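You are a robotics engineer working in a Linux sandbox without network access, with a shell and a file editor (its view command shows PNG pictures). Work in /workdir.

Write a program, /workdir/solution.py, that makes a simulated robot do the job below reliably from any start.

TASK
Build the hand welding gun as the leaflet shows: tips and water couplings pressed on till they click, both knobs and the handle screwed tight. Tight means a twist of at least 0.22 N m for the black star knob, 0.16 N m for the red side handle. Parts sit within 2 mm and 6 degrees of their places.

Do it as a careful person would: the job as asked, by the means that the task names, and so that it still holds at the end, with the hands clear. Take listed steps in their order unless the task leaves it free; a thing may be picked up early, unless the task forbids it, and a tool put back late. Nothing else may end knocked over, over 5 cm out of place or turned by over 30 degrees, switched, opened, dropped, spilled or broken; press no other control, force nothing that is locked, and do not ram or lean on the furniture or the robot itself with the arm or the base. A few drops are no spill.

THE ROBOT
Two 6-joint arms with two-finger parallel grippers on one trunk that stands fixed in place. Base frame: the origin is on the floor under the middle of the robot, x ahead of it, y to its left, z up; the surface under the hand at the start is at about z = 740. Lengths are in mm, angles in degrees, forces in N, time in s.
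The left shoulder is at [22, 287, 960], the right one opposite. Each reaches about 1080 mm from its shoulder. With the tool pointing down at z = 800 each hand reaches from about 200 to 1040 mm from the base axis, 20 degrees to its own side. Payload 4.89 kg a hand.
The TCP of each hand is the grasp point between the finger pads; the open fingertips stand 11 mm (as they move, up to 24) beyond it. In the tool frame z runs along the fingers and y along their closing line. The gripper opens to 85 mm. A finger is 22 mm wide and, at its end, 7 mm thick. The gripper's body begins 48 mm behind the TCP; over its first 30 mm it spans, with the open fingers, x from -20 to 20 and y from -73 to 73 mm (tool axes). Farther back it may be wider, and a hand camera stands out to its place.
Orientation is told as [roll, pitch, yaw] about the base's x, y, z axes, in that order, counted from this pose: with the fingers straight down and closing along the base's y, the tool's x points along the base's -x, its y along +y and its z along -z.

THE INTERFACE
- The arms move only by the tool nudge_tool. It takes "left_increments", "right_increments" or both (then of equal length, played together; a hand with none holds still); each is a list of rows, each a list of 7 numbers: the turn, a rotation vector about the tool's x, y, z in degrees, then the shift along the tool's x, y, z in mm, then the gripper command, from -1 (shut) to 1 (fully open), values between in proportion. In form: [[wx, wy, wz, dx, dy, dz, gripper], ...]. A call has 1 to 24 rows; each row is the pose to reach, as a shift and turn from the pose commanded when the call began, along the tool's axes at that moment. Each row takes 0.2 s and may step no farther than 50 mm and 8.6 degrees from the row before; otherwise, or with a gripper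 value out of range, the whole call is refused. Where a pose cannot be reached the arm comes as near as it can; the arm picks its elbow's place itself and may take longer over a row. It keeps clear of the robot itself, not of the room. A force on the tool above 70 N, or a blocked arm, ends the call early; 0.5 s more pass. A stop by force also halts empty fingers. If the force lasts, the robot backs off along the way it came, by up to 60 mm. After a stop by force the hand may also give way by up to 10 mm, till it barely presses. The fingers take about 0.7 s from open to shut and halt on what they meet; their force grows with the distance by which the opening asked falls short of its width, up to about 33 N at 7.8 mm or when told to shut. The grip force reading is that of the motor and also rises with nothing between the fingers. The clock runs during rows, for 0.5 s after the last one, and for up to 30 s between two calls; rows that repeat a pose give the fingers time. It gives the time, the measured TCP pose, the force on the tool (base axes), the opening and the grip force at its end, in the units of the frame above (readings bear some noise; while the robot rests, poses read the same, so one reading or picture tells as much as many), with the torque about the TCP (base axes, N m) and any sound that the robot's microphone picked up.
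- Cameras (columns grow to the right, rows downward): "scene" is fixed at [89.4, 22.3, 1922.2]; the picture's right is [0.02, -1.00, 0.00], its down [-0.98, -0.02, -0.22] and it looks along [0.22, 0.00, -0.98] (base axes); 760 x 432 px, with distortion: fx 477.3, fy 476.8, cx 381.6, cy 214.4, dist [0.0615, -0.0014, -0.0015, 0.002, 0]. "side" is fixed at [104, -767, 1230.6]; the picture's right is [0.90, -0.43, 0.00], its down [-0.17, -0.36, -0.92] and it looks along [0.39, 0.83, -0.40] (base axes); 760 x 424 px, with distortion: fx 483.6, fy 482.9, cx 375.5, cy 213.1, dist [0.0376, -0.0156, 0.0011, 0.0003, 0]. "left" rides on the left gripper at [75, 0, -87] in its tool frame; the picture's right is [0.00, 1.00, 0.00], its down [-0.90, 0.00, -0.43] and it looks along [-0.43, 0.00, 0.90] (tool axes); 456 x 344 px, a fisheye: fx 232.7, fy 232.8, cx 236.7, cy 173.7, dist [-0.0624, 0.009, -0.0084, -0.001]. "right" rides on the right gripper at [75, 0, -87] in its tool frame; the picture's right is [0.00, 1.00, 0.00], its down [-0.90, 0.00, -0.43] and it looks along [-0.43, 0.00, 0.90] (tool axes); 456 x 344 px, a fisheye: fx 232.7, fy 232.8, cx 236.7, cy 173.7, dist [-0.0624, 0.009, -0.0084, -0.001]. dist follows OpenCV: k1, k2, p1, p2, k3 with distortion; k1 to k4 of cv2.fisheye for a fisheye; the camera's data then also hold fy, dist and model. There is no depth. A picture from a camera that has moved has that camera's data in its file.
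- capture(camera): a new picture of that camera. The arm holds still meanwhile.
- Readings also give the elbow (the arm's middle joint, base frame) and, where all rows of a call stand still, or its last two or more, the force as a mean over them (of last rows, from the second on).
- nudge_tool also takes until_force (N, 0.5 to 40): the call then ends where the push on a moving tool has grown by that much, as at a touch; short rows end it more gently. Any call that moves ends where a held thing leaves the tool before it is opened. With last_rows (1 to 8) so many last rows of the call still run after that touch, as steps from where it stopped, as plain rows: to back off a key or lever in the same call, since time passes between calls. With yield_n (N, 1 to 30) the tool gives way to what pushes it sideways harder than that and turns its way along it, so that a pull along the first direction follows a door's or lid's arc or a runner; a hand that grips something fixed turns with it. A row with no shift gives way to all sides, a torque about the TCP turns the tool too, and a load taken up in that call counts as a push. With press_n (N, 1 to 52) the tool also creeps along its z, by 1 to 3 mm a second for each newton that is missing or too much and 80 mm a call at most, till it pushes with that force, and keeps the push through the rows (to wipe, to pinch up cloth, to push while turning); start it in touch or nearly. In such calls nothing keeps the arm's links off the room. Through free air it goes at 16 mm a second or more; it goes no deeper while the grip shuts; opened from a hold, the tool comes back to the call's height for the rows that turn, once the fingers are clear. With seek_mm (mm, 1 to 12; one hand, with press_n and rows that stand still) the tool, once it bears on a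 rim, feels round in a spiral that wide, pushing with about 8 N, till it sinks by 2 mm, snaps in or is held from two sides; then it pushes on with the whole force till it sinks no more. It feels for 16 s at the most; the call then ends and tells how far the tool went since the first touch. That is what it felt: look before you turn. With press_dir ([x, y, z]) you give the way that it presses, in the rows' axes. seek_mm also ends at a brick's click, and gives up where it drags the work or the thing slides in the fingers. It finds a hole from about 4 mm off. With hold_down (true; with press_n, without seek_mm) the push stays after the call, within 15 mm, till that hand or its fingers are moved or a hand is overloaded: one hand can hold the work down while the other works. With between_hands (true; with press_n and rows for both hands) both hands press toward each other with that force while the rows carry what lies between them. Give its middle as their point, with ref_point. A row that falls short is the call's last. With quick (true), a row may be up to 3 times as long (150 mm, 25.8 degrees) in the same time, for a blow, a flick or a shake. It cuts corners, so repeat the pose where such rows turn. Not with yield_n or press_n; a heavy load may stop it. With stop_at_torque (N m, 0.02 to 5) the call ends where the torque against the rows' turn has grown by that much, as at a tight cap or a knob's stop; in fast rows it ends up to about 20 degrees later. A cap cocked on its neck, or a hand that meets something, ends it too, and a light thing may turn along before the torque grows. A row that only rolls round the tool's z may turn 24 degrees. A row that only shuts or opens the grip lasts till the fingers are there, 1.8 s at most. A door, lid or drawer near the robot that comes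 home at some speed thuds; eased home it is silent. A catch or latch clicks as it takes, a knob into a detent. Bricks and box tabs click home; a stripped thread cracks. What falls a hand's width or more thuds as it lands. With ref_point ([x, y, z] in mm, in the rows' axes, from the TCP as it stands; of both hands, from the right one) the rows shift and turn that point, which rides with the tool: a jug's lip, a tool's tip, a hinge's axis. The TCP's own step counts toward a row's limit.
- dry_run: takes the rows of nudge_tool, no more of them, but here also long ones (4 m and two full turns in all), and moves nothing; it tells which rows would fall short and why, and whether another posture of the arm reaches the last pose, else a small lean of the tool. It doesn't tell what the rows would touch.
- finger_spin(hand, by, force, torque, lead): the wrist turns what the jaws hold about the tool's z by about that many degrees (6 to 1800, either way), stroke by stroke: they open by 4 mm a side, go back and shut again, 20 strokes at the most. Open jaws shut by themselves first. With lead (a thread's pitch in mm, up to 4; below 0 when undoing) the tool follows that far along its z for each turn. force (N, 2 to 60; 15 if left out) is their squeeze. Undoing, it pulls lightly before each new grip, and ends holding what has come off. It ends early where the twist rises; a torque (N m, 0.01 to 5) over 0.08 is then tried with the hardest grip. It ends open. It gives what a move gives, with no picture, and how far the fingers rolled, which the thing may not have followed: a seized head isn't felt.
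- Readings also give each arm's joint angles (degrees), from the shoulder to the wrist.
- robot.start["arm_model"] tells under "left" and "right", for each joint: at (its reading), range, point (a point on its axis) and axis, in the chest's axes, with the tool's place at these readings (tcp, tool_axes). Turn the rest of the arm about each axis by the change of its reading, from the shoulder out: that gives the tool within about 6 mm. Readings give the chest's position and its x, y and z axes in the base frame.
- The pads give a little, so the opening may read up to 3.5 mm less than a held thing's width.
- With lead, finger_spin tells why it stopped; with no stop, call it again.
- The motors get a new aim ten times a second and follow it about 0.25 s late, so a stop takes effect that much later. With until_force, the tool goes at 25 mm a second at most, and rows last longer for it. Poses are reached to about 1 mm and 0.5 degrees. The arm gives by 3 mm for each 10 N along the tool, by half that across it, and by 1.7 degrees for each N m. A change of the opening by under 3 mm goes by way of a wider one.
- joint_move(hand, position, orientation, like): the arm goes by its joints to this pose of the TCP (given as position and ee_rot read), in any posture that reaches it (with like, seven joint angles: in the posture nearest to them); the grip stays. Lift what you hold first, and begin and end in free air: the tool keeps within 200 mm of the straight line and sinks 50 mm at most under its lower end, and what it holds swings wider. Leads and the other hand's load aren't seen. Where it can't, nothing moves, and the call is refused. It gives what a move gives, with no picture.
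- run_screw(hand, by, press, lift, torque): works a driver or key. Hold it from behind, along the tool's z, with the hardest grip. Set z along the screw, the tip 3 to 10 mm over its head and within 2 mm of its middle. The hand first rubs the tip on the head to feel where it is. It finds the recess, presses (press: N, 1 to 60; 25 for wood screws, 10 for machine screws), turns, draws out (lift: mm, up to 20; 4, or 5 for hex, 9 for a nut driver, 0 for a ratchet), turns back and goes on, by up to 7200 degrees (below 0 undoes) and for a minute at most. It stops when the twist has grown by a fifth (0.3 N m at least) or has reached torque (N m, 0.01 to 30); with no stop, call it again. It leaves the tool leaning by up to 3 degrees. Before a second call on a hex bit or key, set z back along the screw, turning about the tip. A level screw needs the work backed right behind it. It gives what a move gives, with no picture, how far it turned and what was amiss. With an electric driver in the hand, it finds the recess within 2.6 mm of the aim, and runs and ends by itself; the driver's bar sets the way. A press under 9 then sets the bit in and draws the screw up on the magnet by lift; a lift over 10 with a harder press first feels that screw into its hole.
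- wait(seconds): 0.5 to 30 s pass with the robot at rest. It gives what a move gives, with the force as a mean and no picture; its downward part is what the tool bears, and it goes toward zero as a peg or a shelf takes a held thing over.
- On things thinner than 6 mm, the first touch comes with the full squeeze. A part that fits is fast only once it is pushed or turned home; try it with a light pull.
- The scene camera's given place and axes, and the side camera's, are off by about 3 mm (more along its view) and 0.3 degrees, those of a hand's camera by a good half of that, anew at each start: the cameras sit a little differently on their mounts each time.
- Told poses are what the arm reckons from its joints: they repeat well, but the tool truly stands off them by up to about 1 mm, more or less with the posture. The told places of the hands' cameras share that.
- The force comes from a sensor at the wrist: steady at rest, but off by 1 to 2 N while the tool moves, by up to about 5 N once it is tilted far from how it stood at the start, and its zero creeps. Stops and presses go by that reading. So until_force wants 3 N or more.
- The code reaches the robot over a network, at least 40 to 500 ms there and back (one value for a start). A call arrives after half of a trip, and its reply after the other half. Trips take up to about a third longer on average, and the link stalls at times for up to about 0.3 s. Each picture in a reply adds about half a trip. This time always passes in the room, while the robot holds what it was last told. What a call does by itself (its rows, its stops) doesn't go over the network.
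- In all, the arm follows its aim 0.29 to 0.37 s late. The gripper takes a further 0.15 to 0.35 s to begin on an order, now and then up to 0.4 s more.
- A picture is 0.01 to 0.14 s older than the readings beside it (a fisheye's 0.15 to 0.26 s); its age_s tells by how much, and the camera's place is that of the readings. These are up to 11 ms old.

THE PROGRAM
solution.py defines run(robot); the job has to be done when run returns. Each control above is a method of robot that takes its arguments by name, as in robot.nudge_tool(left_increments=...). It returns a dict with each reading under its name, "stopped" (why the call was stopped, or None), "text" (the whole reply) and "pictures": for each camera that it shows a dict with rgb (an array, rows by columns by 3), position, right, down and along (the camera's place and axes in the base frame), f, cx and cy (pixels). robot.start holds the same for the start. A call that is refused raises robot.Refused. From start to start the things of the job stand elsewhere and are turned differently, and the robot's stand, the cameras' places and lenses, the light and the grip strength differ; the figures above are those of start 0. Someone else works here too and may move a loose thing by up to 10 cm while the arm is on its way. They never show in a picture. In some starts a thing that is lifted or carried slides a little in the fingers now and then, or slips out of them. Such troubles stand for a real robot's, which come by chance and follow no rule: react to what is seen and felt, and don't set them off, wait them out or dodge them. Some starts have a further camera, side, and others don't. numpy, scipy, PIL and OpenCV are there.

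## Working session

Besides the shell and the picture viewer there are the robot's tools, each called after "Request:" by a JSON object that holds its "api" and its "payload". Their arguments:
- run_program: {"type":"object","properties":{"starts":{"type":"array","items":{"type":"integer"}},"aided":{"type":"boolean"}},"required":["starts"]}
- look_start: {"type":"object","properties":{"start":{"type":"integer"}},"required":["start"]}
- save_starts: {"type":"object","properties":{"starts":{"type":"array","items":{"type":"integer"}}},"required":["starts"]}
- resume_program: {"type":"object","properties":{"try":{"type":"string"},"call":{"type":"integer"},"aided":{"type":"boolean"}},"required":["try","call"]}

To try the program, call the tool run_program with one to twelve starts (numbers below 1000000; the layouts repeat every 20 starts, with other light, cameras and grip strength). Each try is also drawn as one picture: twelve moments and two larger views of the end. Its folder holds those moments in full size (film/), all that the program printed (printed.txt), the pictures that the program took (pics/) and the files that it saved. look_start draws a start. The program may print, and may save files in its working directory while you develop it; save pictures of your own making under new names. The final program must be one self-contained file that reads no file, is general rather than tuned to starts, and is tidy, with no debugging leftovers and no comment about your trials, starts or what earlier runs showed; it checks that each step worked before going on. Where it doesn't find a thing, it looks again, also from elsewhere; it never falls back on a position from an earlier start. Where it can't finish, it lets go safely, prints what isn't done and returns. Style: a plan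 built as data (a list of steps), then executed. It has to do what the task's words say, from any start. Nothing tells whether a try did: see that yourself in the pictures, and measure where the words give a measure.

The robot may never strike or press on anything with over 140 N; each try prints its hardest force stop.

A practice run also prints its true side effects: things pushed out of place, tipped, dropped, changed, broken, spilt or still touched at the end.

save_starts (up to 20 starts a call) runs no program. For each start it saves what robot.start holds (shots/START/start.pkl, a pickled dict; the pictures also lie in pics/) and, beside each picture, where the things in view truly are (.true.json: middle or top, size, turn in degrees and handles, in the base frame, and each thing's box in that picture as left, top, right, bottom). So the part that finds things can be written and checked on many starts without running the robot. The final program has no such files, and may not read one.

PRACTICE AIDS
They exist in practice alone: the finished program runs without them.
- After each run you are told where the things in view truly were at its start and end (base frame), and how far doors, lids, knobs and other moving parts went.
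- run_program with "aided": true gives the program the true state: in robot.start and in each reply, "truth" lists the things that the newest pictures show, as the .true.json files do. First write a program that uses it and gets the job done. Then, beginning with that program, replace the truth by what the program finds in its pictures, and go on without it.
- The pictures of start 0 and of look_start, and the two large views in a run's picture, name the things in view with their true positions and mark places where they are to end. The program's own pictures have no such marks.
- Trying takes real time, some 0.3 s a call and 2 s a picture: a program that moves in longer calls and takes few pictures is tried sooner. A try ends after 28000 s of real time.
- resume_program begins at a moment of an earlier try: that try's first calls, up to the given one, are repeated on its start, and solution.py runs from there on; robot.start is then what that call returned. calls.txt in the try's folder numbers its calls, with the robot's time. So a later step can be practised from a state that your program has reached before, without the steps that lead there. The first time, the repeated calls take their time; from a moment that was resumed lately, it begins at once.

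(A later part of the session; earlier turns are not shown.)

```bash
cd /workdir; cat src/f_arm.py src/g_plan.py
```

```text
# ------------------------------------------------------------------ one arm

POINTING_DOWN = np.diag([-1.0, 1.0, -1.0])
FULLY_OPEN = 85.0
CAMERA = (75, 0, -87)               # in the tool's frame

# swing and twist are the turns of the first and the last joint; wrist holds the middles of the wrist's
# three joints; strain tells how near the arm is to its limits.
Posture = namedtuple("Posture", "swing twist wrist strain")


class Trouble(Exception):
    """A step did not go as it should."""


def hand_at(position, yaw=0.0, pitch=0.0):
    """A tool pose; with a positive pitch the camera swings down toward the bench."""
    return pose(position, turn((0, 0, yaw)) @ turn((0, pitch, 0)) @ POINTING_DOWN)


def lean_of(tool):
    """How far the fingers are from pointing straight down."""
    return np.degrees(np.arccos(np.clip(-tool[..., 2, 2], -1, 1)))


class Arm:
    def __init__(self, robot, side):
        self.robot, self.side = robot, side
        self.mount = np.eye(4)          # correction of the camera's told place
        self.jig = None                 # the jig's pose as this arm reckons it
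        self.asked = FULLY_OPEN         # opening last asked for
        self._take(robot.start)
        self.aim, self.arrivals = self.tool, 6      # the commanded pose; readings it rests on
        self._measure(robot.start)

    def _measure(self, start):
        """Takes the lengths of the links from the robot's model of itself."""
        model = start["arm_model"][self.side]
        chest = pose(start["chest position"], np.array(start["chest axes"], float).T)
        used = [k for k, axis in enumerate(model["axis"]) if np.any(axis)]
        axes = unit(np.array(model["axis"], float)[used] @ chest[:3, :3].T)
        self.base, shoulder, elbow, wrist, knuckle, flange = apply(chest, np.array(model["point"], float)[used])
        hinge, down = axes[1], self.tool[:3, 2]
        link = unit(np.cross(hinge, down))
        self.offset = (knuckle - self.base) @ hinge
        self.handedness = np.sign(np.cross(flange - self.base, hinge)[2])
        self.link, self.hand = (flange - knuckle) @ link, (self.position - knuckle) @ down
        self.stretch = sum(np.linalg.norm(np.cross(b - a, hinge)) for a, b in ((shoulder, elbow), (elbow, wrist)))
        self.roll = bearing(link @ self.tool[:3, :3]) - model["at"][-1] * axes[-1, 2]

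    def _take(self, reply):
        side = self.side
        rotation = Rotation.from_euler("xyz", reply[side + "_ee_rot"], degrees=True).as_matrix()
        self.tool = pose(reply[side + "_position"], rotation @ POINTING_DOWN)
        self.force = np.array(reply[side + "_ft_force"], float)
        self.torque = np.array(reply[side + "_wrist_torque"], float)
        self.opening = float(reply[side + "_gripper_width"])
        self.stopped, self.text = reply.get("stopped"), reply.get("text", "")

    def _order(self, control, **arguments):
        try:
            self._take(control(**arguments))
        except self.robot.Refused as refusal:
            raise Trouble(f"the robot refused: {refusal}") from refusal

    @property
    def position(self):
        return self.tool[:3, 3].copy()

    def solve(self, target):
        """The posture that reaches a tool pose; None if the pose is too far, too near or twisted too much."""
        down = target[:3, 2]
        heel = target[:3, 3] - self.hand * down
        out = heel - self.base
        radius = np.hypot(out[0], out[1])
        room = max(radius - 274, min(radius - 241, out[0] + 0.7 * abs(out[1]) - 297))      # from the arm's pedestal
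        if room < 0:
            return None
        swing = np.radians(bearing(out)) + self.handedness * np.arccos(self.offset / radius)
        hinge = np.array([np.cos(swing), np.sin(swing), 0])
        link = unit(np.array([hinge[1] * down[2], -hinge[0] * down[2], hinge[0] * down[1] - hinge[1] * down[0]]))
        knuckle = heel - self.link * link
        wrist = knuckle - self.offset * hinge
        twist = wrap(bearing(link @ target[:3, :3]) - self.roll)
        extent = np.linalg.norm(wrist - self.base) / self.stretch
        if extent > 0.985 or abs(twist) > 166:
            return None
        to_other = np.linalg.norm(heel[:2] - self.base[:2] * (1, -1))
        folded = -np.sign(self.offset) * down @ hinge
        excesses = ((10 - room) / 3, (300 - to_other) / 10, 80 * (extent - 0.94), 30 * (folded - 0.77), (150 - knuckle[0]) / 40)
        strain = (twist / 170) ** 4 + sum(max(excess, 0) for excess in excesses)
        return Posture(np.degrees(swing), twist, np.array([wrist, knuckle, heel]), strain)

    def nearest(self, target):
        """A tool pose within reach, moved toward the arm's base or away from it if need be; or None."""
        outward = unit((target[:3, 3] - self.base) * (1, 1, 0))
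        return next(filter(self.solve, (shifted(target, by * outward) for by in (0, -30, 30, -60, 60, -90, 90))), None)

    def way_to(self, target, start=None, stride=35.0, twist=7.5):
        """Poses that lead to target: straight, but round the arm's own base and within the wrist's range."""
        start = self.aim if start is None else start
        spin = yaw_of(target @ inverse(start))
        first, last = self.solve(start), self.solve(target)
        if first and last:
            spin += 360 * round((wrap(last.swing - first.swing) + last.twist - first.twist - spin) / 360)
        lean = turn_of(turn((0, 0, -spin)) @ target[:3, :3] @ start[:3, :3].T)
        line = np.linspace(start[:3, 3], target[:3, 3], 200)
        out = (line - self.base) * (1, 1, 0)
        radii = np.linalg.norm(out, axis=1, keepdims=True)
        line += unit(out) * np.maximum(min(340, radii[0, 0], radii[-1, 0]) - radii, 0)
        lengths = np.r_[0, np.cumsum(np.linalg.norm(np.diff(line, axis=0), axis=1) + 1e-9)]
        count = int(max(lengths[-1] / stride, (abs(spin) + np.linalg.norm(lean)) / twist)) + 1
        return [pose([np.interp(t * lengths[-1], lengths, line[:, k]) for k in range(3)],
                     turn((0, 0, t * spin)) @ turn(t * lean) @ start[:3, :3]) for t in np.arange(1, count + 1) / count]

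    def _rows(self, poses):
        rows, last = [], np.zeros(3)
        for relative in (inverse(self.aim) @ p for p in poses):
            short = turn_of(relative)
            last = min(short, short - 360 * unit(short), key=lambda vector: np.linalg.norm(vector - last))
            rows.append([*map(float, last), *map(float, relative[:3, 3]), 2 * self.asked / FULLY_OPEN - 1])
        return {self.side + "_increments": rows}

    def would_reach(self, poses):
        """Asks the robot whether the arm can pass through these poses."""
        path = [self.aim]
        for target in poses:
            path += self.way_to(target, path[-1], stride=400, twist=90)
        try:
            text = self.robot.dry_run(**self._rows(path[1:]))["text"]
            if "would fall short" in text: log("dry", len(path) - 1, text[:170])
            return "would fall short" not in text
        except self.robot.Refused:
            return True

    def _arrived(self, goal):
        """Keeps track of the commanded pose, which is lost whenever a move ends somewhere else."""
        miss = None if goal is None else np.r_[self.position - goal[:3, 3], turn_of(self.tool @ inverse(goal))]
        if miss is None or np.abs(miss).max() > 1.5:
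            self.aim, self.arrivals = self.tool, 0
        else:
            self.arrivals = min(self.arrivals + 1, 6)
            miss /= self.arrivals
            self.aim = pose(goal[:3, 3] + miss[:3], turn(miss[3:]) @ goal[:3, :3])

    def play(self, poses, opening=None, **options):
        """Runs through a list of tool poses; only a move that feels its way may be stopped."""
        if opening is not None:
            self.asked = float(np.clip(opening, 0, FULLY_OPEN))
        for first in range(0, len(poses), 24):
            stretch = poses[first:first + 24]
            moves = any(not np.allclose(p, self.aim) for p in stretch)
            self._order(self.robot.nudge_tool, **self._rows(stretch), **options)
            if self.stopped or "press_n" in options:
                self._arrived(None)
            elif moves:
                self._arrived(stretch[-1])
            if self.stopped and (not options or "left the tool" in self.stopped):
                raise Trouble(self.stopped)
            if self.stopped:
                break

    def move(self, target, opening=None, stride=35.0, **options):
        self.play(self.way_to(target, stride=stride) + [target], opening, **options)

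    def grip(self, opening):
        self.play([self.aim], opening)

    def feel(self, target, force=4.5):
        """Moves toward target until something is touched; tells how far short of it the hand is."""
        direction = unit(target[:3, 3] - self.position)
        self.move(target, stride=4.5, until_force=force)
        return float((target[:3, 3] - self.position) @ direction)

    def press(self, direction, force, rows=4, **options):
        self.play([self.aim] * rows, press_n=force, press_dir=list(map(float, direction @ self.aim[:3, :3])), **options)

    def spin(self, **options):
        """Turns what the fingers hold, stroke by stroke; tells how far they rolled."""
        self._order(self.robot.finger_spin, hand=self.side, **options)
        self._arrived(None)
        self.asked = self.opening if options["by"] > 0 else 0.0
        return sum(map(float, re.findall(r"fingers rolled: -?([\d.]+)", self.text)))

    def heard(self, *sounds):
        return any(sound in line for line in self.text.splitlines() if line.startswith("heard") for sound in sounds)

    def look(self):
        picture = self.robot.capture(camera=self.side)["pictures"][self.side]
        return View(picture, self.side, self.tool, self.opening, self.mount)


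# ------------------------------------------------------------------ choosing how to hold a part

Hold = namedtuple("Hold", "cost frame width")               # frame: the tool in the part's frame
Berth = namedtuple("Berth", "cost part tool opening drop")  # a hand on a part that rests or sits somewhere
Way = namedtuple("Way", "cost arm hold take put")

ROOM = ((0.0, 8, 6), (0.7, 6, 4), (2.0, 4, 2), (5.0, 3, 1))     # cost, gap of each open finger, margin round the hand
CLEARANCE = 1.4                                                 # below the hand
STRAIGHT_DOWN = np.zeros(3)                                     # a run-up of nothing
STEEPEST = 68                                                   # lean of the fingers
BALL = 75 * unit(np.array([(x, y, z) for x, y, z in itertools.product((-1, 0, 1), (-1, 0, 1), (-1, 0)) if x or y or z]))


@functools.cache
def gripper_corners(opening):
    return np.array([corner for box in gripper_boxes(opening) for corner in itertools.product(box[:2], box[2:4], box[4:])])


@functools.cache
def hand_skin(opening):
    """Points on the outside of the hand, in the tool's frame."""
    points = []
    for box in gripper_boxes(opening):
        spacing = 4 if box[5] > -20 else 8
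        sides = [np.linspace(low, high, int((high - low) / spacing) + 2) for low, high in zip(box[::2], box[1::2])]
        grid = np.stack(np.meshgrid(*sides, indexing="ij"), -1)
        outside = np.ones(grid.shape[:3], bool)
        outside[1:-1, 1:-1, 1:-1] = False
        points.append(grid[outside])
    return np.vstack(points)


@functools.cache
def closing_skin(width, opening):
    """The same for all the room that the fingers sweep between two openings."""
    fingers = hand_skin(width)
    return np.vstack([hand_skin(opening), fingers[fingers[:, 2] > -15]])


@functools.cache
def holds_of(kind, with_ends=False):
    holds, attitudes = [], [like for rest in kind.rests for like in kind.alike(rest)[:6]]
    for rank, grip in enumerate(kind.grips + with_ends * kind.ends):
        for pitch, flip, offset, depth in itertools.product(
                range(-180, 180, 15), (0, 180)[:1 + (kind.period == 360)], (0, 3, -3, 6, -6, 8, -8), grip.depths):
            frame = (step((*grip.point, *grip.turned)) @ hand_at((0, 0, 0), flip, pitch)
                     @ pose((offset, 0, depth - reach_of_fingers(grip.width))))
            if any(lean_of(like @ frame) < STEEPEST for like in attitudes):
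                skin = apply(frame, closing_skin(grip.width + 5, min(grip.width + 16, FULLY_OPEN)))
                if kind.shape.distance(skin[np.linalg.norm(skin - kind.middle, axis=1) < kind.radius + 45]).min() > 0.5:
                    cost = (2.5 if grip in kind.ends else rank / 2) + (depth < grip.depths[0]) + offset ** 2 / 24
                    holds.append(Hold(cost, frame, grip.width))
    return holds


def least_costs(holds, frames, drop=0.0):
    """What each hold costs at the least on a part in one of some poses, for its lean; endless if the bench is in the way."""
    tools = np.array(frames)[:, None] @ np.array([hold.frame for hold in holds])
    corners = np.array([gripper_corners(hold.width) for hold in holds])
    lowest = np.einsum("fhj,hcj->fhc", tools[..., 2, :3], corners).min(-1) + tools[..., 2, 3]
    return np.where(lowest + drop < TABLE + CLEARANCE, np.inf, lean_cost(tools)).min(0)


def lean_cost(tools):
    lean = lean_of(tools)
    return np.where(lean < STEEPEST, 1.5 * (lean / 15) ** 1.3, np.inf)


def cost_of(option):
    return option.cost if option else np.inf


def is_like(posture, other):
    """Whether a posture is next to another, or near it and yet more strained."""
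    return np.linalg.norm(posture.wrist[-1] - other.wrist[-1]) < (60 if posture.strain > other.strain > 1 else 15)


class Planner:
    """Finds ways for the arms to take a part and put it somewhere, among some obstacles."""

    def __init__(self, obstacles, arm_costs, barred, tried):
        self.ground, self.arm_costs = Ground(obstacles), arm_costs
        self.roofs = Ground([thing for thing in obstacles if thing.is_mounted()])
        self.barred, self.tried = barred, tried
        self.takes = {}

    def options(self, arm, hold, frames, twist):
        """The poses of a part at which an arm could hold it so, the handiest first."""
        options = []
        for part in frames:
            tool = part @ hold.frame
            posture = lean_of(tool) < STEEPEST and arm.solve(tool)
            if posture and not any(other is arm and is_like(posture, bad) for other, bad in self.barred):
                cost = lean_cost(tool) + abs(posture.twist - twist) / 400 + posture.strain
                options.append((cost + 2 * sum(is_near(tool, other, 10, 25) for other in self.tried), part, tool, posture))
        return sorted(options, key=lambda option: option[0])

    def berth(self, arm, hold, frames, twist, run_up=None, drop=0.0):
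        """The cheapest of several like poses of a part, or None; it may be let go up to drop above its pose."""
        best = None
        for cost, part, tool, posture in self.options(arm, hold, frames, twist):
            if cost >= cost_of(best):
                break
            lowest = apply(tool, gripper_corners(hold.width))[:, 2].min()
            if lowest + drop < TABLE + CLEARANCE or self.ground.headroom((posture.wrist[:, None] + BALL).reshape(-1, 3), 15) < 0:
                continue
            line_of_sight = apply(tool, np.linspace(CAMERA, (0, 0, 15), 25))
            cost += 2 * (run_up is None and self.ground.headroom(line_of_sight, 1) < 0)
            for extra, gap, margin in ROOM:
                opening = min(hold.width + 2 * gap, FULLY_OPEN)
                points = apply(tool, closing_skin(hold.width, opening))
                if run_up is not None and run_up.any():
                    points = np.vstack([points, apply(tool, hand_skin(hold.width)) + run_up])
                short = max(CLEARANCE - self.ground.headroom(points, margin), 0)
                if short <= drop and cost + extra + 3 * short ** 0.5 < cost_of(best):
                    best = Berth(cost + extra + 3 * short ** 0.5, part, tool, opening, short)
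                if short == 0:
                    break
        return best

    def take(self, arm, hold, thing):
        """The berth from which an arm can take a thing with a hold, or None."""
        key = (arm, hold.frame.tobytes(), thing)
        if key not in self.takes:
            present = arm.solve(arm.aim)
            self.takes[key] = self.berth(arm, hold, thing.kind.alike(thing.frame), present.twist if present else 0)
        return self.takes[key]

    def way(self, thing, goals=None, run_up=STRAIGHT_DOWN, drop=0.0, holds=None, limit=np.inf, lifting=True):
        """The cheapest way to bring a thing to one of some poses (or just to take it), or None."""
        if lifting and self.roofs.overlap(thing):
            return None
        holds, best = holds_of(thing.kind, thing.kind.compact) if holds is None else holds, None
        bounds = least_costs(holds, thing.kind.alike(thing.frame)[:6]) + [hold.cost for hold in holds]
        if goals:
            bounds += least_costs(holds, goals[:6], drop)
        for bound, hold in sorted(zip(bounds, holds), key=lambda pair: pair[0]):
            for arm, arm_cost in self.arm_costs.items():
                take = bound + arm_cost < limit and self.take(arm, hold, thing)
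                put = take and goals and self.berth(arm, hold, goals, arm.solve(take.tool).twist, run_up, drop)
                if take and (put or not goals):
                    cost = arm_cost + hold.cost + take.cost + (put.cost if goals else 0)
                    if cost < limit:
                        best, limit = Way(cost, arm, hold, take, put), cost
        return best


def is_near(first, second, distance, angle):
    return (np.linalg.norm(first[:3, 3] - second[:3, 3]) < distance
            and np.linalg.norm(turn_of(inverse(first) @ second)) < angle)
```

```bash
cd /workdir; cat src/h_scene.py src/y_steps.py src/z_main.py; cat dev/debug.py dev/stress.py
```

```text
# ------------------------------------------------------------------ knowing the bench

SURVEY_HEIGHT = TABLE + 300
SURVEY_LINES = {"left": (750, 500, 250), "right": (0, -250, -500)}
# Where a camera is calibrated from: the hand's yaw and pitch, and its offset from a landmark's middle.
CALIBRATION = ((0, 0, 0, 10), (80, 10, 0, -25), (120, -10, 0, 55), (-40, 20, 25, 10), (-80, 0, 0, 75), (-120, 10, 0, -45))


class Scene:
    """The two arms, and what is known of the things on the bench."""

    def __init__(self, robot):
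        self.arms = [Arm(robot, side) for side in ("left", "right")]
        self.active = None          # the arm that is out over the bench
        self.jig, self.fixed, self.loose, self.mounted = None, [], [], []
        self.load = None            # the thing in the active hand, with its pose in the tool's frame
        self.bench = {}             # the bench's colour in each hand's pictures
        self.slants = itertools.cycle((0, 35, -35))

    def things(self, without=None):
        built = [Thing(kind, self.jig.frame @ seat) for kind, seat in self.mounted]
        return [thing for thing in [self.jig, *self.fixed, *built, *self.loose] if thing not in (None, without)]

    def use(self, arm):
        """Makes room for an arm by parking the other."""
        if arm is not self.active:
            self.park()
            self.active = arm
        if arm.jig is not None:
            self.jig.frame = arm.jig

    def park(self):
        if self.active:
            self.travel(self.active, hand_at((80, np.sign(self.active.base[1]) * 770, SURVEY_HEIGHT)), FULLY_OPEN)
            self.active = None

    def outline(self, arm, opening=None):
        """Points on the hand and its load, in the tool's frame."""
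        points = [hand_skin(round(width)) for width in {arm.opening, opening or arm.opening}]
        if self.load:
            points.append(apply(self.load.frame, self.load.kind.skin))
        return np.vstack(points)

    def raised(self, arm, tool, opening=None, room=10.0, margin=6):
        """A tool pose, lifted until the hand and its load have room below them."""
        short = room - Ground(self.things()).headroom(apply(tool, self.outline(arm, opening)), margin)
        return shifted(tool, max(short, 0) * UP)

    def travel(self, arm, target, opening=None):
        """Takes a hand to target: up, over whatever stands in the way, and down. A load is kept low."""
        self.use(arm)
        ground, outline = Ground(self.things()), self.outline(arm, opening)
        path, probes = [arm.aim] + arm.way_to(target), [arm.aim] + arm.way_to(target, stride=15, twist=4)
        far = not is_near(arm.aim, pose((*target[:2, 3], arm.aim[2, 3]), arm.aim[:3, :3]), 30, 1)
        needs = []
        for tool in probes:
            points, floor = apply(tool, outline), TABLE + far * (48 + lean_of(tool) if self.load else 100)
            needs.append(tool[2, 3] + max(12 - ground.headroom(points, 15), floor - points[:, 2].min()))
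        rows_apart = np.abs(np.arange(len(path))[:, None] - np.linspace(0, len(path) - 1, len(probes)))
        levels = (needs - (25 if self.load else 0) * np.maximum(rows_apart - 1.5, 0)).max(1)
        crossing = [shifted(tool, max(level - tool[2, 3], 0) * UP) for tool, level in zip(path, levels)]
        arm.play(arm.way_to(crossing[0], stride=25) + crossing[1:] + arm.way_to(target, crossing[-1], 25) + [target],
                 opening)
        if not is_near(arm.tool, target, 4, 3):
            raise Trouble("the hand did not get to its place")

    def views_from(self, arm, tools):
        self.use(arm)
        tools = [self.raised(arm, tool, FULLY_OPEN, 15, 15) for tool in map(arm.nearest, tools) if tool is not None]
        views = []
        for tool in filter(arm.solve, tools):
            with contextlib.suppress(Trouble):
                self.travel(arm, tool, FULLY_OPEN)
            views.append(arm.look())
        return views

    def sweep(self, arm, distances):
        """Pictures of an arm's half of the bench from high up."""
        lines = enumerate(SURVEY_LINES[arm.side])
        return self.views_from(arm, [hand_at((x, y, SURVEY_HEIGHT)) for k, y in lines for x in distances[::(-1) ** k]])

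    def calibrate(self, arm, landmark):
        """Finds how a hand's camera truly sits, from views of one thing; gives that thing's pose, or None."""
        tools = [hand_at((*landmark.middle[:2] + (x, y), TABLE + 150) + turn((0, 0, yaw)) @ (15 + 3 * pitch, 0, 0), yaw, pitch)
                 for yaw, pitch, x, y in CALIBRATION]
        tools = [tool for tool in tools if arm.solve(tool)]
        if len(tools) < 4:
            return None
        views = self.views_from(arm, tools)
        numbers, support = adjust(
            landmark.kind.shape, views, lambda view, n: inverse(view.told @ step(n[:6])) @ landmark.frame @ step(n[6:]),
            (2, 2, 2, 0.2, 0.2, 0.2, 5, 5, 1, 0, 0, 3), 12)
        log("calibrated", arm.side, landmark.kind.name, numbers, support)
        if support < 0.5:
            return None
        arm.mount = step(numbers[:6])
        return landmark.frame @ step(numbers[6:])

    def workspace(self):
        """Two corners of the stretch of bench that the parts lie on."""
        corners = apply(self.jig.frame, [(-700, -295, 0), (640, 425, 0)])[:, :2]
        return corners.min(0), corners.max(0)

    def survey(self, parts):
        """Finds the jig, calibrates the cameras on it, and finds the parts and whatever stands about."""
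        self.active = self.arms[1]
        views = []
        for distances in ((330, 500, 670), (415, 585, 755)):
            views += [view for arm in self.arms for view in self.sweep(arm, distances)]
            self.bench = {arm.side: bench_colour([view for view in views if view.side == arm.side]) for arm in self.arms}
            self.jig = next(iter(find(views, self.bench, (200, -600), (1000, 800), [JIG], [])), None)
            if self.jig:
                break
        else:
            raise Trouble("the jig is nowhere to be seen")
        far = self.jig.frame[0, 3] + 170
        views += [view for arm in self.arms[::-1] for view in self.sweep(arm, (min(far, 830),) if far > 720 else ())]
        self.take_stock(views, [LEAFLET, RACK])
        for arm in self.arms[::-1]:
            arm.jig = self.calibrate(arm, self.jig)
            if arm.jig is None:
                any(self.calibrate(arm, thing) is not None for thing in self.fixed if thing.kind is RACK)
        if all(arm.jig is None for arm in self.arms):
            raise Trouble("the jig cannot be measured")
        self.use(self.active)
        for view in views:
            view.remount(next(arm.mount for arm in self.arms if arm.side == view.side))
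        self.take_stock(views, [LEAFLET, RACK, TRAY, *parts])
        for thing in self.fixed[1:] + self.loose:
            log("found", thing.kind.name, thing.middle, yaw_of(thing.frame), thing.frame[2, 2], thing.merit)

    def take_stock(self, views, kinds):
        backdrop = Thing(BACKDROP, self.jig.frame)
        found = find(views, self.bench, *self.workspace(), kinds, [self.jig, backdrop])
        self.fixed = [backdrop] + [thing for thing in found if not thing.kind.grips]
        self.loose = [thing for thing in found if thing.kind.grips]

    def views_around(self, point):
        """Pictures of one spot from three sides, others each time, by whichever arm reaches it best."""
        tools = [hand_at((*point[:2], TABLE + 170), yaw) for yaw in next(self.slants) + np.array((-110, 0, 110))]
        arm = max(self.arms, key=lambda arm: sum(bool(arm.solve(tool)) for tool in tools) + (arm is self.active) / 2)
        return self.views_from(arm, tools)

    def find_near(self, kind, point, known, views=(), expected=()):
        """Looks round a point for a part; gives it, or None."""
        low, high = self.workspace()
        found = find([*views, *self.views_around(point)], self.bench, np.maximum(point[:2] - 230, low),
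                     np.minimum(point[:2] + 230, high), [kind], known, expected, least=0.1)
        return next(iter(found), None)

    def leads(self, kind, near):
        """Where a part may be: where it was last, or else where something like it shows on the bench."""
        if near is not None:
            yield near
        low, high = self.workspace()
        for first in (100, 160):
            distances = np.linspace(low[0] + first, min(low[0] + first + 420, 860), 4)
            views = [view for arm in self.arms for view in self.sweep(arm, distances)]
            yield from (thing.middle for thing in find(views, self.bench, low, high, [kind] * 3, self.things(), least=0.05))

    def search(self, kind, near=None):
        for point in self.leads(kind, near):
            thing = self.find_near(kind, point, self.things())
            if thing:
                log("refound", kind.name, thing.middle, thing.frame[:3, 2], thing.merit)
                self.loose.append(thing)
                return thing
        raise Trouble(f"the {kind.name} is nowhere to be seen")

    def check_on(self, thing, view):
        """Brings a loose thing's pose, and its neighbours', up to date from a close view; tells if it is there."""
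        kind, others, middle = thing.kind, self.things(thing), thing.middle[:2]
        seen = next(iter(find([view], self.bench, middle - 90 - kind.radius / 2, middle + 90 + kind.radius / 2, [kind], others, [thing])), None)
        log("close look", kind.name, seen and (seen.middle - thing.middle, seen.frame[:3, 2], yaw_of(seen.frame), seen.merit))
        if not seen or not any(is_near(like, seen.frame, 8, 25) for like in kind.alike(thing.frame)):
            seen = self.find_near(kind, middle, others, [view], [thing])
            log("second look", kind.name, seen and (seen.middle - thing.middle, seen.frame[:3, 2], yaw_of(seen.frame), seen.merit))
        if not seen:
            return False
        thing.frame = seen.frame
        for other in self.loose:
            if other is not thing and np.linalg.norm(other.middle[:2] - middle) < other.kind.radius + 60:
                frame, support = refit(other, [view], self.things(other), 2)
                if support > 0.5:
                    other.frame = frame
        return True


# ------------------------------------------------------------------ the plan

# seat: the part's pose in the gun's frame; means: how it is made fast; twist: for screws, in N m;
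# slide: how far it may be left to slide home by itself when the fingers cannot follow it.
Step = namedtuple("Step", "name kind seat means twist slide", defaults=("lay", 0.0, 0.0))
SIDEWAYS = step((0, 0, 0, 0, 90, 0))

PLAN = [
    Step("bush on the pivot", BUSH, flat(*PIVOT, DECK), slide=10),
    Step("long arm on the bush", LONG_ARM, flat(*PIVOT, 41.3)),
    Step("short arm on its two studs", SHORT_ARM, flat(*STUD_THREADED, 41)),
    Step("air cylinder between post and long arm", CYLINDER, flat(-83, -65, 45.5, 90)),
    Step("clevis pin through the rear lug", PIN, flat(*POST, 45), slide=9),
    Step("clevis pin through the rod's eye", PIN, flat(*ARM_EYE, 45), slide=9),
    Step("shunt on its two studs", SHUNT, flat(41, -28.5, 57.3)),
    Step("collar on the long arm's stud", COLLAR, flat(*STUD_ARM, 71.5), slide=3),
    Step("collar on the bus bar's stud", COLLAR, flat(*STUD_BUS, 71.5), slide=3),
    Step("spacer on the pivot", SPACER, flat(*PIVOT, 57.3), slide=10),
    Step("spacer on the plain stud", SPACER, flat(*STUD_PLAIN, 57.3), slide=10),
    Step("spacer on the threaded stud", SPACER, flat(*STUD_THREADED, 57.3), slide=10),
    Step("side plate on the spacers", PLATE, flat(0, -55, 83.5)),
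    Step("knob on the pivot", KNOB, flat(*PIVOT, 88), "screw", 0.22),
    Step("knob on the threaded stud", KNOB, flat(*STUD_THREADED, 88), "screw", 0.22),
    Step("tip on the long arm", TIP, flat(STUB_X, -SHOULDER, 49.4, -90) @ SIDEWAYS, "click"),
    Step("tip on the short arm", TIP, flat(STUB_X, STUD_THREADED[1] + SHOULDER, 49.4, 90) @ SIDEWAYS, "click"),
    Step("side handle", HANDLE, flat(*STUD_HANDLE, 82), "screw", 0.16),
    Step("red coupling", RED_COUPLING, flat(*SOCKET_RED, 81.5), "click"),
    Step("blue coupling", BLUE_COUPLING, flat(*SOCKET_BLUE, 81.5), "click"),
]


def run(robot):
    fitter, done = Fitter(robot, PLAN), 0
    try:
        fitter.survey([task.kind for task in PLAN])
        for task in PLAN:
            log("==", task.name)
            fitter.carry_out(task)
            done += 1
    except Trouble as trouble:
        print(f"Stopped: {trouble}. Not done: " + "; ".join(task.name for task in PLAN[done:]))
        with contextlib.suppress(Trouble):
            fitter.empty_hand()
    else:
        print("The gun is built.")
    with contextlib.suppress(Trouble):
        fitter.park()


# ---- development only
import pickle as _pk, os as _os
_LOG = open('log.txt', 'w')
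np.set_printoptions(precision=2, suppress=True, linewidth=200)
def log(*a):
    print(*[round(float(x),2) if isinstance(x,(float,np.floating)) else x for x in a], file=_LOG, flush=True)
_N = [0]
_take0 = Arm._take
def _take1(self, reply):
    r = _take0(self, reply)
    _N[0] += 1
    extra = [l for l in self.text.split('\n') if not l.startswith(('time_s', 'left_', 'right_', 'chest', 'left joints', 'right joints'))]
    log(f"  #{getattr(self.robot,'_n',0)} t={reply.get('time_s')} {self.side[0]} p={self.position} r={reply[self.side+'_ee_rot']} F={self.force} T={self.torque} w={self.opening} g={reply[self.side+'_gripper_force']}", *extra)
    return r
Arm._take = _take1
_look0 = Arm.look
_V = [0]
def _look1(self):
    v = _look0(self)
    _os.makedirs('views', exist_ok=True)
    d = dict(v.__dict__); d['rgb'] = v.rgb.astype(np.uint8); d.pop('clear'); d['side'] = self.side
    d = {k: x for k, x in d.items() if not k.startswith('_')}
    _pk.dump(d, open(f'views/{_V[0]:03d}.pkl', 'wb'))
    log(f'  view {_V[0]}'); v.number = _V[0]
    _V[0] += 1
    return v
Arm.look = _look1
def six(about, guess, frame):
    change = inverse(about) @ frame @ inverse(guess) @ about
    return np.r_[change[:3, 3], turn_of(change)]
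class Clumsy(Fitter):
    """practice only: drops some parts on purpose, tilted, to exercise the recovery"""
    rng=None; dropped=set()
    def take(self, thing, choose):
        way=super().take(thing, choose); arm=way.arm; kind=thing.kind
        if self.rng is None: self.rng=np.random.default_rng(int(abs(self.jig.frame[0,3]*1000+self.arms[0].mount[0,3]*1e5)))
        p={KNOB:.4,BUSH:.5,PIN:.25,COLLAR:.2,SPACER:.15,TIP:.2,HANDLE:.5,RED_COUPLING:.2,BLUE_COUPLING:.2}.get(kind,.1)
        if self.count not in self.dropped:
            self.dropped.add(self.count)
            if self.rng.random()<p:
                small=kind.radius<30
                for _ in range(30):
                    lean=turn(self.rng.uniform(25,55)*unit(np.r_[self.rng.normal(size=2),0])*(1 if small else .3))
                    t=pose(arm.aim[:3,3]+(0,0,20),lean@arm.aim[:3,:3]); t=self.raised(arm,t,room=self.rng.uniform(35,55),margin=15)
                    if arm.solve(t) and lean_of(t)<60 and arm.would_reach([t]):
                        log('DROPPING',kind.name,lean_of(t),t[2,3]-TABLE); self.travel(arm,t); arm.grip(self.width+12)
                        raise Trouble('dropped on purpose')
        return way
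def run(robot):
    fitter, done = Clumsy(robot, PLAN), 0
    try:
        fitter.survey([task.kind for task in PLAN])
        for task in PLAN:
            log("==", task.name); fitter.count=done
            fitter.carry_out(task)
            done += 1
    except Trouble as trouble:
        print(f"Stopped: {trouble}. Not done: " + "; ".join(task.name for task in PLAN[done:]))
        with contextlib.suppress(Trouble):
            fitter.empty_hand()
    else:
        print("The gun is built.")
    with contextlib.suppress(Trouble):
        fitter.park()
```

```bash
cd /workdir; cat src/i_work.py
```

```text
# ------------------------------------------------------------------ taking parts and moving them about

DETOUR = 9.0        # what it is worth, in the planner's costs, to avoid setting a part down on the way
DROP = 5.0          # how far above the bench a part may be let go


class Handler(Scene):
    def __init__(self, robot, plan):
        super().__init__(robot)
        self.plan = plan
        self.barred = []            # arms, each with a posture that it cannot take
        self.tried = []             # tool poses at which taking a part has failed
        self.width = 0.0            # opening of the fingers on the load
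        self.lost = None            # the kind of a part that has to be looked for, and where

    def planner(self, obstacles, arms=None):
        costs = {arm: float(arm is not self.active) for arm in (self.arms if arms is None else arms)}
        return Planner(obstacles, costs, self.barred, self.tried)

    def lookout(self, arm, tool):
        """From where a hand looks at the part that it is going to take."""
        back = self.raised(arm, tool @ pose((0, 0, -50)), FULLY_OPEN, 15, 15)
        return shifted(back, max(0, -100 * back[2, 0]) * UP)

    def checked(self, choose):
        """The best way that choose gives and the robot confirms as within its reach."""
        for _ in range(20):
            way = choose()
            if way is None:
                break
            self.use(way.arm)
            courses = ([self.lookout(way.arm, way.take.tool), way.take.tool], [shifted(way.put.tool, 70 * UP), way.put.tool])
            blocked = [course[-1] for course in courses if not way.arm.would_reach(course)]
            if not blocked:
                return way
            log("out of reach", way.arm.side, [tool[:3, 3] for tool in blocked], [lean_of(tool) for tool in blocked])
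            self.barred += [(way.arm, way.arm.solve(tool)) for tool in blocked]
        raise Trouble("no way to take hold")

    def lose(self, kind, near, how):
        self.lost = (kind, near)
        raise Trouble(f"the {kind.name} {how}")

    def look_over(self, thing, choose):
        """Brings a hand over a part and finds it exactly; choose(arms) plans the way to take it."""
        for _ in range(4):
            way = self.checked(lambda: choose(self.arms))
            arm, expected = way.arm, thing.middle
            log("way", thing.kind.name, arm.side, way.cost, way.hold.cost, way.take.cost, way.put.cost, lean_of(way.take.tool), way.take.opening)
            self.tried.append(way.take.tool)
            self.travel(arm, self.lookout(arm, way.take.tool), FULLY_OPEN)
            if not self.check_on(thing, arm.look()):
                self.loose.remove(thing)
                self.lose(thing.kind, thing.middle, "is not where it was")
            self.tried.pop()
            if np.linalg.norm(thing.middle - expected) < 8 and choose([arm]):
                break
        return self.checked(lambda: choose([arm]))

    def grasp(self, thing, choose):
        way = self.look_over(thing, choose)
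        arm = way.arm
        self.tried.append(way.take.tool)
        self.travel(arm, self.raised(arm, way.take.tool, way.take.opening), way.take.opening)
        if arm.feel(way.take.tool, 4) > 2:
            raise Trouble(f"the fingers met something beside the {thing.kind.name}")
        frame, support = refit(thing, [arm.look()], self.things(thing), 2)
        log("between", frame[:3, 3] - thing.frame[:3, 3], support)
        if 0 < support < 0.16 or (support > 0.4 and not is_near(frame, thing.frame, 4, 12)):
            raise Trouble(f"the {thing.kind.name} is not between the fingers")
        arm.grip(0)
        self.loose.remove(thing)
        if abs(arm.opening - way.hold.width) > 3.5:
            arm.grip(way.take.opening)
            self.lose(thing.kind, thing.middle, "was missed by the fingers")
        self.tried.pop()
        held, planned = inverse(arm.tool) @ way.take.part, inverse(way.hold.frame)
        self.load = Thing(thing.kind, pose((held[0, 3], planned[1, 3], held[2, 3]), planned[:3, :3]))
        self.load.merit, self.width = support, arm.opening
        return way

    def take(self, thing, choose):
        way = self.grasp(thing, choose)
        log("held", self.load.kind.name, self.load.frame[:3].ravel().round(4).tolist())
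        way.arm.move(shifted(way.arm.aim, 25 * UP), stride=8)
        self.check_load(way.arm, way.arm.look())
        return way

    def has_slipped(self, arm):
        return abs(arm.opening - self.width) > 4

    def gauge(self, arm, view):
        """Measures how the load sits in the fingers, as it may have slid down; tells how well the view bears that out."""
        if self.has_slipped(arm):
            raise Trouble(f"the {self.load.kind.name} has left the fingers")
        kind, guess = self.load.kind, arm.tool @ self.load.frame
        about = flat(*apply(arm.tool, (0, 0, reach_of_fingers(self.width) - 6)), bearing(arm.tool[:3, 1]) - 90)
        firm, support = fit(kind.shape, guess, [view], (1, 1, 0, 0, 0, 0.7), 3, about)
        spare = apply(guess, kind.skin)[:, 2].max() - about[2, 3]
        freedom = (0.5, 1, 3, 0, 5 * (not kind.compact), 1)
        slid, better = max((fit(kind.shape, shifted(guess, -down * UP), [view], freedom, 7, about)
                            for down in (0, 6, 12, 18) if down <= max(spare, 6)), key=lambda result: result[1])
        log("gauge", six(about, guess, firm), round(support, 2), six(about, guess, slid), round(better, 2))
        self.load.frame = inverse(arm.tool) @ (slid if better > max(support + 0.15, 0.45) else firm if support > 0.4 else guess)
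        return max(support, better)

    def check_load(self, arm, view):
        kind = self.load.kind
        if self.gauge(arm, view) < min(0.25, self.load.merit / 2):
            raise Trouble(f"the {kind.name} has turned in the fingers")
        if kind is TIP and self.load.middle[2] > reach_of_fingers(self.width):
            raise Trouble("the tip hangs from the very fingertips")

    def let_go(self, arm, opening):
        """Opens the fingers, lifts the hand clear and looks back."""
        self.load = None
        arm.grip(opening)
        arm.move(shifted(arm.aim, 55 * UP), stride=14)
        return arm.look()

    def leave(self, arm, thing, berth):
        """Lets go of a part that rests on the bench."""
        view = self.let_go(arm, berth.opening)
        thing.frame = thing.kind.settled(berth.part)
        self.loose.append(thing)
        self.check_on(thing, view)

    def set_down(self, arm, thing, berth):
        self.travel(arm, self.raised(arm, berth.part @ inverse(self.load.frame), room=25))
        self.gauge(arm, arm.look())
        tool = berth.part @ inverse(self.load.frame)
        arm.move(shifted(tool, (arm.position[2] - tool[2, 3]) * UP))
        arm.feel(shifted(tool, -6 * UP), 3.5)
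        self.leave(arm, thing, berth)

    def free_spots(self, thing):
        """Places on the bench with room all round, now and when the gun is built; the handiest first."""
        gun = [Thing(task.kind, self.jig.frame @ task.seat) for task in self.plan]
        ground, radius = Ground(self.things(thing) + gun), thing.kind.radius
        disc = np.array([(*p, 0.0) for share in (0.2, 0.4, 0.6, 0.8, 1) for p in arc(0, 0, share, count=round(30 * share))])
        grid = [(x, y, 0) for x in range(-520, 521, 40) for y in range(-220, 121, 34) if y > max(radius, 80) - 265]
        spots = [np.array([*spot[:2], TABLE]) for spot in apply(self.jig.frame, grid)]
        spots = [spot for spot in spots if ground.headroom(spot + disc * (radius + 22), 15) >= 0]
        return sorted(spots, key=lambda spot: np.linalg.norm(spot - thing.middle) + sum(
            2 * max(0, abs(np.linalg.norm((spot - arm.base)[:2]) - 590) - 210) for arm in self.arms))

    def restage(self, thing, goals):
        """Takes a part and sets it down in one of some poses."""
        way = self.take(thing, lambda arms: self.planner(self.things(thing), arms).way(thing, goals, drop=DROP))
        self.set_down(way.arm, thing, way.put)

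    def tidy_away(self, thing, away_from=None):
        """Moves a part to a free place, as near to upright as one grip allows; tells whether it could."""
        kind, planner = thing.kind, self.planner(self.things(thing))
        spots = [spot for spot in self.free_spots(thing)
                 if away_from is None or np.linalg.norm(spot - away_from.middle) > away_from.kind.radius + 160]
        righting = [hold for hold in holds_of(kind) if 40 < lean_of(hold.frame) < 65]
        for landing, spot in itertools.product(kind.landings, spots[:4] + spots[4:25:5]):
            goals = kind.poses_at(spot, landing)
            if kind.rest_of(landing) and planner.way(thing, goals, drop=DROP):
                goals = [goal for goal in goals if planner.way(Thing(kind, kind.settled(goal)), holds=righting)]
            if goals and planner.way(thing, goals, drop=DROP):
                self.restage(thing, goals)
                return True
        return False

    def drag_clear(self, thing):
        """Slides a part to where the fingers can get at it and nothing hangs over it."""
        planner, options = self.planner(self.things(thing)), []
        walls = Ground([other for other in self.things(thing) if not other.is_mounted()])

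        def choose(shift, arms):
            return self.planner(self.things(thing), arms).way(
                thing, [shifted(thing.frame, shift)], -shift / 2, holds=holds_of(thing.kind, True), lifting=False)

        for distance, yaw in itertools.product((30, 55, 80, 120), range(0, 360, 30)):
            shift = turn(yaw * UP) @ (distance, 0, 0)
            swept = apply(thing.frame, thing.kind.skin) + np.linspace(0.2, 1, 8)[:, None, None] * shift
            if walls.headroom(swept.reshape(-1, 3), 3) > -1:
                onward = planner.way(Thing(thing.kind, shifted(thing.frame, shift)), limit=2 * DETOUR)
                way = onward and choose(shift, self.arms)
                if way:
                    options.append((way.cost + onward.cost + distance / 50, shift))
        if not options:
            self.loose.remove(thing)
            self.lose(thing.kind, thing.middle, "cannot be gripped where it lies")
        _, shift = min(options, key=lambda option: option[0])
        log("dragging", shift)
        way = self.grasp(thing, functools.partial(choose, shift))
        way.arm.move(shifted(way.arm.aim, shift), stride=6)
        self.leave(way.arm, thing, way.put)

    def free_up(self, thing):
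        """Moves a part that is hard to get at, or else a neighbour that keeps the fingers off it."""
        if self.tidy_away(thing):
            return
        way = self.planner([other for other in self.things() if other not in self.loose]).way(thing)
        if way:
            hand = apply(way.take.tool, hand_skin(way.take.opening))
            gaps = {other: other.kind.shape.distance(apply(inverse(other.frame), hand)).min()
                    for other in self.loose if other is not thing}
            if any(gaps[other] < 10 and self.tidy_away(other, thing) for other in sorted(gaps, key=gaps.get)):
                return
        self.drag_clear(thing)

    def empty_hand(self):
        """Gets the hand clear, and sets down what it still holds."""
        arm = self.active
        if arm is None:
            return
        if self.load and self.has_slipped(arm):
            self.lost, self.load = (self.load.kind, arm.position), None
            arm.grip(self.width + 6)
        arm.move(self.raised(arm, arm.aim, room=25, margin=2), stride=12)
        if self.load:
            thing = Thing(self.load.kind, arm.tool @ self.load.frame)
            planner, hold = self.planner(self.things()), Hold(0, inverse(self.load.frame), round(self.width, 1))
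            berths = (planner.berth(arm, hold, thing.kind.poses_at(spot, thing.frame), 0, STRAIGHT_DOWN, 3 * DROP)
                      for spot in self.free_spots(thing))
            berth = next(filter(None, berths), None)
            if berth is None:
                raise Trouble(f"there is no place to put the {thing.kind.name} down")
            self.set_down(arm, thing, berth)


# ------------------------------------------------------------------ mounting parts

RUN_UP = 15.0       # how far before its seat a tip is lined up
PITCH = 1.25        # of the threads


def run_up_to(seat, kind):
    """Where a part's straight way to its seat begins, if it does not simply come down."""
    return RUN_UP * seat[:3, 2] if kind is TIP else STRAIGHT_DOWN


class Fitter(Handler):
    def way_to_seat(self, thing, task, arms=None, limit=np.inf, planner=None):
        seat = self.jig.frame @ task.seat
        planner = planner or self.fitting_planner(thing, arms)
        holds = [hold for hold in holds_of(task.kind)
                 if task.means != "screw" or (lean_of(hold.frame) < 1 and abs(hold.frame[0, 3]) < 1)]
        return planner.way(thing, task.kind.alike(seat), run_up_to(seat, task.kind), task.slide, holds, limit)

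    def fitting_planner(self, thing, arms=None):
        return self.planner(self.things(thing), [arm for arm in arms or self.arms if arm.jig is not None])

    def detour(self, thing, task, limit):
        """The poses in which to set a thing down first, if mounting it that way costs less than limit."""
        kind, planner, fitter = thing.kind, self.planner(self.things(thing)), self.fitting_planner(thing)
        best, spots = None, self.free_spots(thing)[:24]
        for (rank, landing), (count, spot) in itertools.product(enumerate(kind.landings), enumerate(spots)):
            toppled = kind.rest_of(landing) > 0
            if toppled and (best or limit < np.inf):
                break
            extra, goals = DETOUR + rank + count / 4, kind.poses_at(spot, landing, range(0, 360, 30))
            if extra < limit and planner.way(thing, goals, drop=DROP, limit=limit - extra):
                oriented = kind.period_at(kind.settled(landing)) == 360
                onward = [cost_of(self.way_to_seat(Thing(kind, kind.settled(goal)), task, planner=fitter,
                                                   limit=DETOUR * (3 if toppled else 1)))
                          for goal in (goals if oriented else goals[:1])]
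                if oriented:
                    goals = [goal for goal, cost in zip(goals, onward) if cost < min(onward) + 1.5]
                cost = extra + min(onward) + cost_of(goals and planner.way(thing, goals, drop=DROP))
                if cost < limit:
                    best, limit = goals, cost
        return best

    def make_handy(self, thing, task):
        """Moves or turns a part on the bench until it can be taken straight to its seat."""
        for _ in range(6):
            direct = cost_of(self.way_to_seat(thing, task))
            goals = direct > DETOUR + 2 and self.detour(thing, task, direct)
            if direct > DETOUR + 2: log("detour", direct, bool(goals))
            if goals:
                self.restage(thing, goals)
            elif direct == np.inf:
                self.free_up(thing)
            else:
                return

    def uncover(self, task, taken):
        """Moves away the parts that the next one would shut in."""
        part = Thing(task.kind, self.jig.frame @ task.seat)
        for thing in list(self.loose):
            if thing is not taken and np.linalg.norm(thing.middle - part.middle) < task.kind.radius + thing.kind.radius + 50:
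                now, later = (cost_of(self.planner(self.things(thing) + extra).way(thing)) for extra in ([], [part]))
                if later > now + 4:
                    log("uncovering", thing.kind.name)
                    self.tidy_away(thing)

    def line_up(self, arm, seat):
        """Brings the load just above its seat; gives the tool's pose for the seat, as measured from there."""
        run_up = run_up_to(seat, self.load.kind)
        self.travel(arm, self.raised(arm, shifted(seat, run_up) @ inverse(self.load.frame), room=7, margin=4))
        view = arm.look()
        self.check_load(arm, view)
        blockers = [(kind.shape, self.jig.frame @ place) for kind, place in self.mounted]
        blockers.append((self.load.kind.shape, arm.tool @ self.load.frame))
        jig, support = fit(JIG.shape, arm.jig, [view], (1, 1, 0, 0, 0, 0), 3, pose(seat[:3, 3]), blockers)
        log("jig", jig[:3, 3] - arm.jig[:3, 3], support)
        if support > 0.5:
            seat = jig @ inverse(arm.jig) @ seat
        tool = seat @ inverse(self.load.frame)
        arm.move(self.raised(arm, shifted(tool, run_up), room=6, margin=4), stride=10)
        return tool

    def lay(self, arm, berth, task):
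        """Lowers the load over its studs or into its hole, feeling round for them if it catches."""
        for allowance in (2, 3, 3.5):
            tool = shifted(self.line_up(arm, berth.part), berth.drop * UP)
            arm.feel(shifted(tool, -2.5 * UP))
            log("landed", arm.position - tool[:3, 3])
            for _ in range(2):
                if arm.position[2] - tool[2, 3] > 2:
                    arm.press(-UP, 8, seek_mm=4)
                    log("sought", arm.position - tool[:3, 3])
            if arm.position[2] - tool[2, 3] < allowance:
                return self.centre(arm, shifted(tool, (arm.position[2] - tool[2, 3]) * UP))
        raise Trouble(f"the {task.kind.name} does not go down to its seat")

    def centre(self, arm, tool):
        """Brings a seated load to the middle of its play."""
        skin = apply(self.load.frame, self.load.kind.skin)
        for _ in range(4):
            log("centring", np.abs(apply(arm.tool, skin) - apply(tool, skin))[:, :2].max())
            if np.abs(apply(arm.tool, skin) - apply(tool, skin))[:, :2].max() > 0.6:
                arm.play([tool] * 2)

    def screw(self, arm, berth, task):
        """Sets the load on its thread and turns it until it is tight."""
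        tool = self.line_up(arm, berth.part)
        arm.feel(shifted(tool, -2.5 * UP))
        log("landed", arm.position - tool[:3, 3])
        if arm.position[2] - tool[2, 3] > 9:
            arm.press(-UP, 6, seek_mm=3)
            log("sought", arm.position - tool[:3, 3])
        if arm.position[2] - tool[2, 3] > 9:
            raise Trouble(f"the {task.kind.name} does not find its thread")
        rolled = 0.0
        for _ in range(5):
            rolled += arm.spin(by=1800, force=20, torque=1.6 * task.twist, lead=PITCH)
            log("spun", rolled, arm.position - tool[:3, 3])
            if arm.stopped and "torque asked for" in arm.stopped:
                if rolled > 500:
                    return
                break
        for _ in range(4):
            arm.spin(by=-1800, force=20, lead=-PITCH)
            if not self.has_slipped(arm):
                break
        arm.grip(0)
        raise Trouble(f"the {task.kind.name} does not run down its thread")

    def click(self, arm, berth, task):
        """Pushes the load on until it is heard to snap in."""
        inward, tool = -berth.part[:3, 2], self.line_up(arm, berth.part)
        before = shifted(tool, -RUN_UP * inward)
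        if task.kind is TIP and arm.feel(before, 4) > 2:
            raise Trouble("the tip met something on its way down")
        arm.feel(shifted(tool, 2 * inward))
        log("landed", arm.position - tool[:3, 3])
        if (tool[:3, 3] - arm.position) @ inward > 8:
            arm.press(inward, 8, seek_mm=3)
            log("sought", arm.position - tool[:3, 3])
        for force in (12, 17, 23, 30):
            if not arm.heard("snap", "click") and -2 < (tool[:3, 3] - arm.position) @ inward < (9 if force < 20 else 4):
                arm.press(inward, force, rows=2)
                log("pressed", force, arm.position - tool[:3, 3], arm.heard("snap", "click"))
        if arm.heard("snap", "click"):
            return
        if (tool[:3, 3] - arm.position) @ inward > 2 or not self.is_seated(Thing(task.kind, berth.part), [arm.look()]):
            arm.move(shifted(arm.aim, (before[:3, 3] - arm.position) @ inward * inward), stride=5)
            raise Trouble(f"the {task.kind.name} does not snap in")
        self.push_home(arm, berth, task)

    def push_home(self, arm, berth, task):
        """Finishes with the shut fingers a part that is well on its way in, but slides in the grip."""
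        inward, self.load = -berth.part[:3, 2], None
        fingers = apply(arm.aim, hand_skin(0)[hand_skin(0)[:, 2] > reach_of_fingers(0) - 10])
        end = apply(berth.part, 2 * task.kind.middle)
        start = shifted(arm.aim, -(((fingers - end) @ inward).max() + 4) * inward)
        arm.grip(berth.opening)
        arm.move(start, stride=8)
        arm.grip(0)
        arm.feel(shifted(start, 9 * inward))
        for force in (20, 30, 40):
            if not arm.heard("snap", "click"):
                arm.press(inward, force, rows=2)
                log("pushed", force, arm.position - start[:3, 3], arm.heard("snap", "click"))
        arm.move(start, stride=4)

    def is_seated(self, part, views):
        turns = range(0, part.kind.period, 20) if part.kind is KNOB else (0,)
        fits = [refit(Thing(part.kind, part.frame @ flat(0, 0, 0, yaw)), views, self.things(), 2) for yaw in turns]
        frame, support = max(fits, key=lambda result: result[1])
        log("placed", frame[:3, 3] - part.frame[:3, 3], yaw_of(frame @ inverse(part.frame)), support)
        return support > 0.22 and np.linalg.norm(frame[:3, 3] - part.frame[:3, 3]) < 4

    def mount(self, task):
        """One try at a step of the plan."""
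        spares = [thing for thing in self.loose if thing.kind is task.kind] or [self.search(task.kind)]
        thing = min(spares, key=lambda spare: cost_of(self.way_to_seat(spare, task)))
        self.uncover(task, thing)
        self.make_handy(thing, task)
        way = self.take(thing, functools.partial(self.way_to_seat, thing, task))
        arm, part = way.arm, Thing(task.kind, way.put.part)
        getattr(self, task.means)(arm, way.put, task)
        view = self.let_go(arm, max(way.put.opening, arm.opening))
        seat = inverse(self.jig.frame) @ part.frame
        if not self.is_seated(part, [view]) and not self.is_seated(part, self.views_around(part.middle)):
            self.lose(task.kind, part.middle, "is not on its seat")
        self.mounted.append((task.kind, seat))

    def carry_out(self, task):
        """Does a step of the plan; after a mishap it tidies up and tries again."""
        trouble = None
        for _ in range(14):
            try:
                if trouble:
                    self.empty_hand()
                if self.lost:
                    lost, self.lost = self.lost, None
                    self.search(*lost)
                return self.mount(task)
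            except Trouble as latest:
                log("TROUBLE", latest)
                trouble = latest
        raise trouble
```

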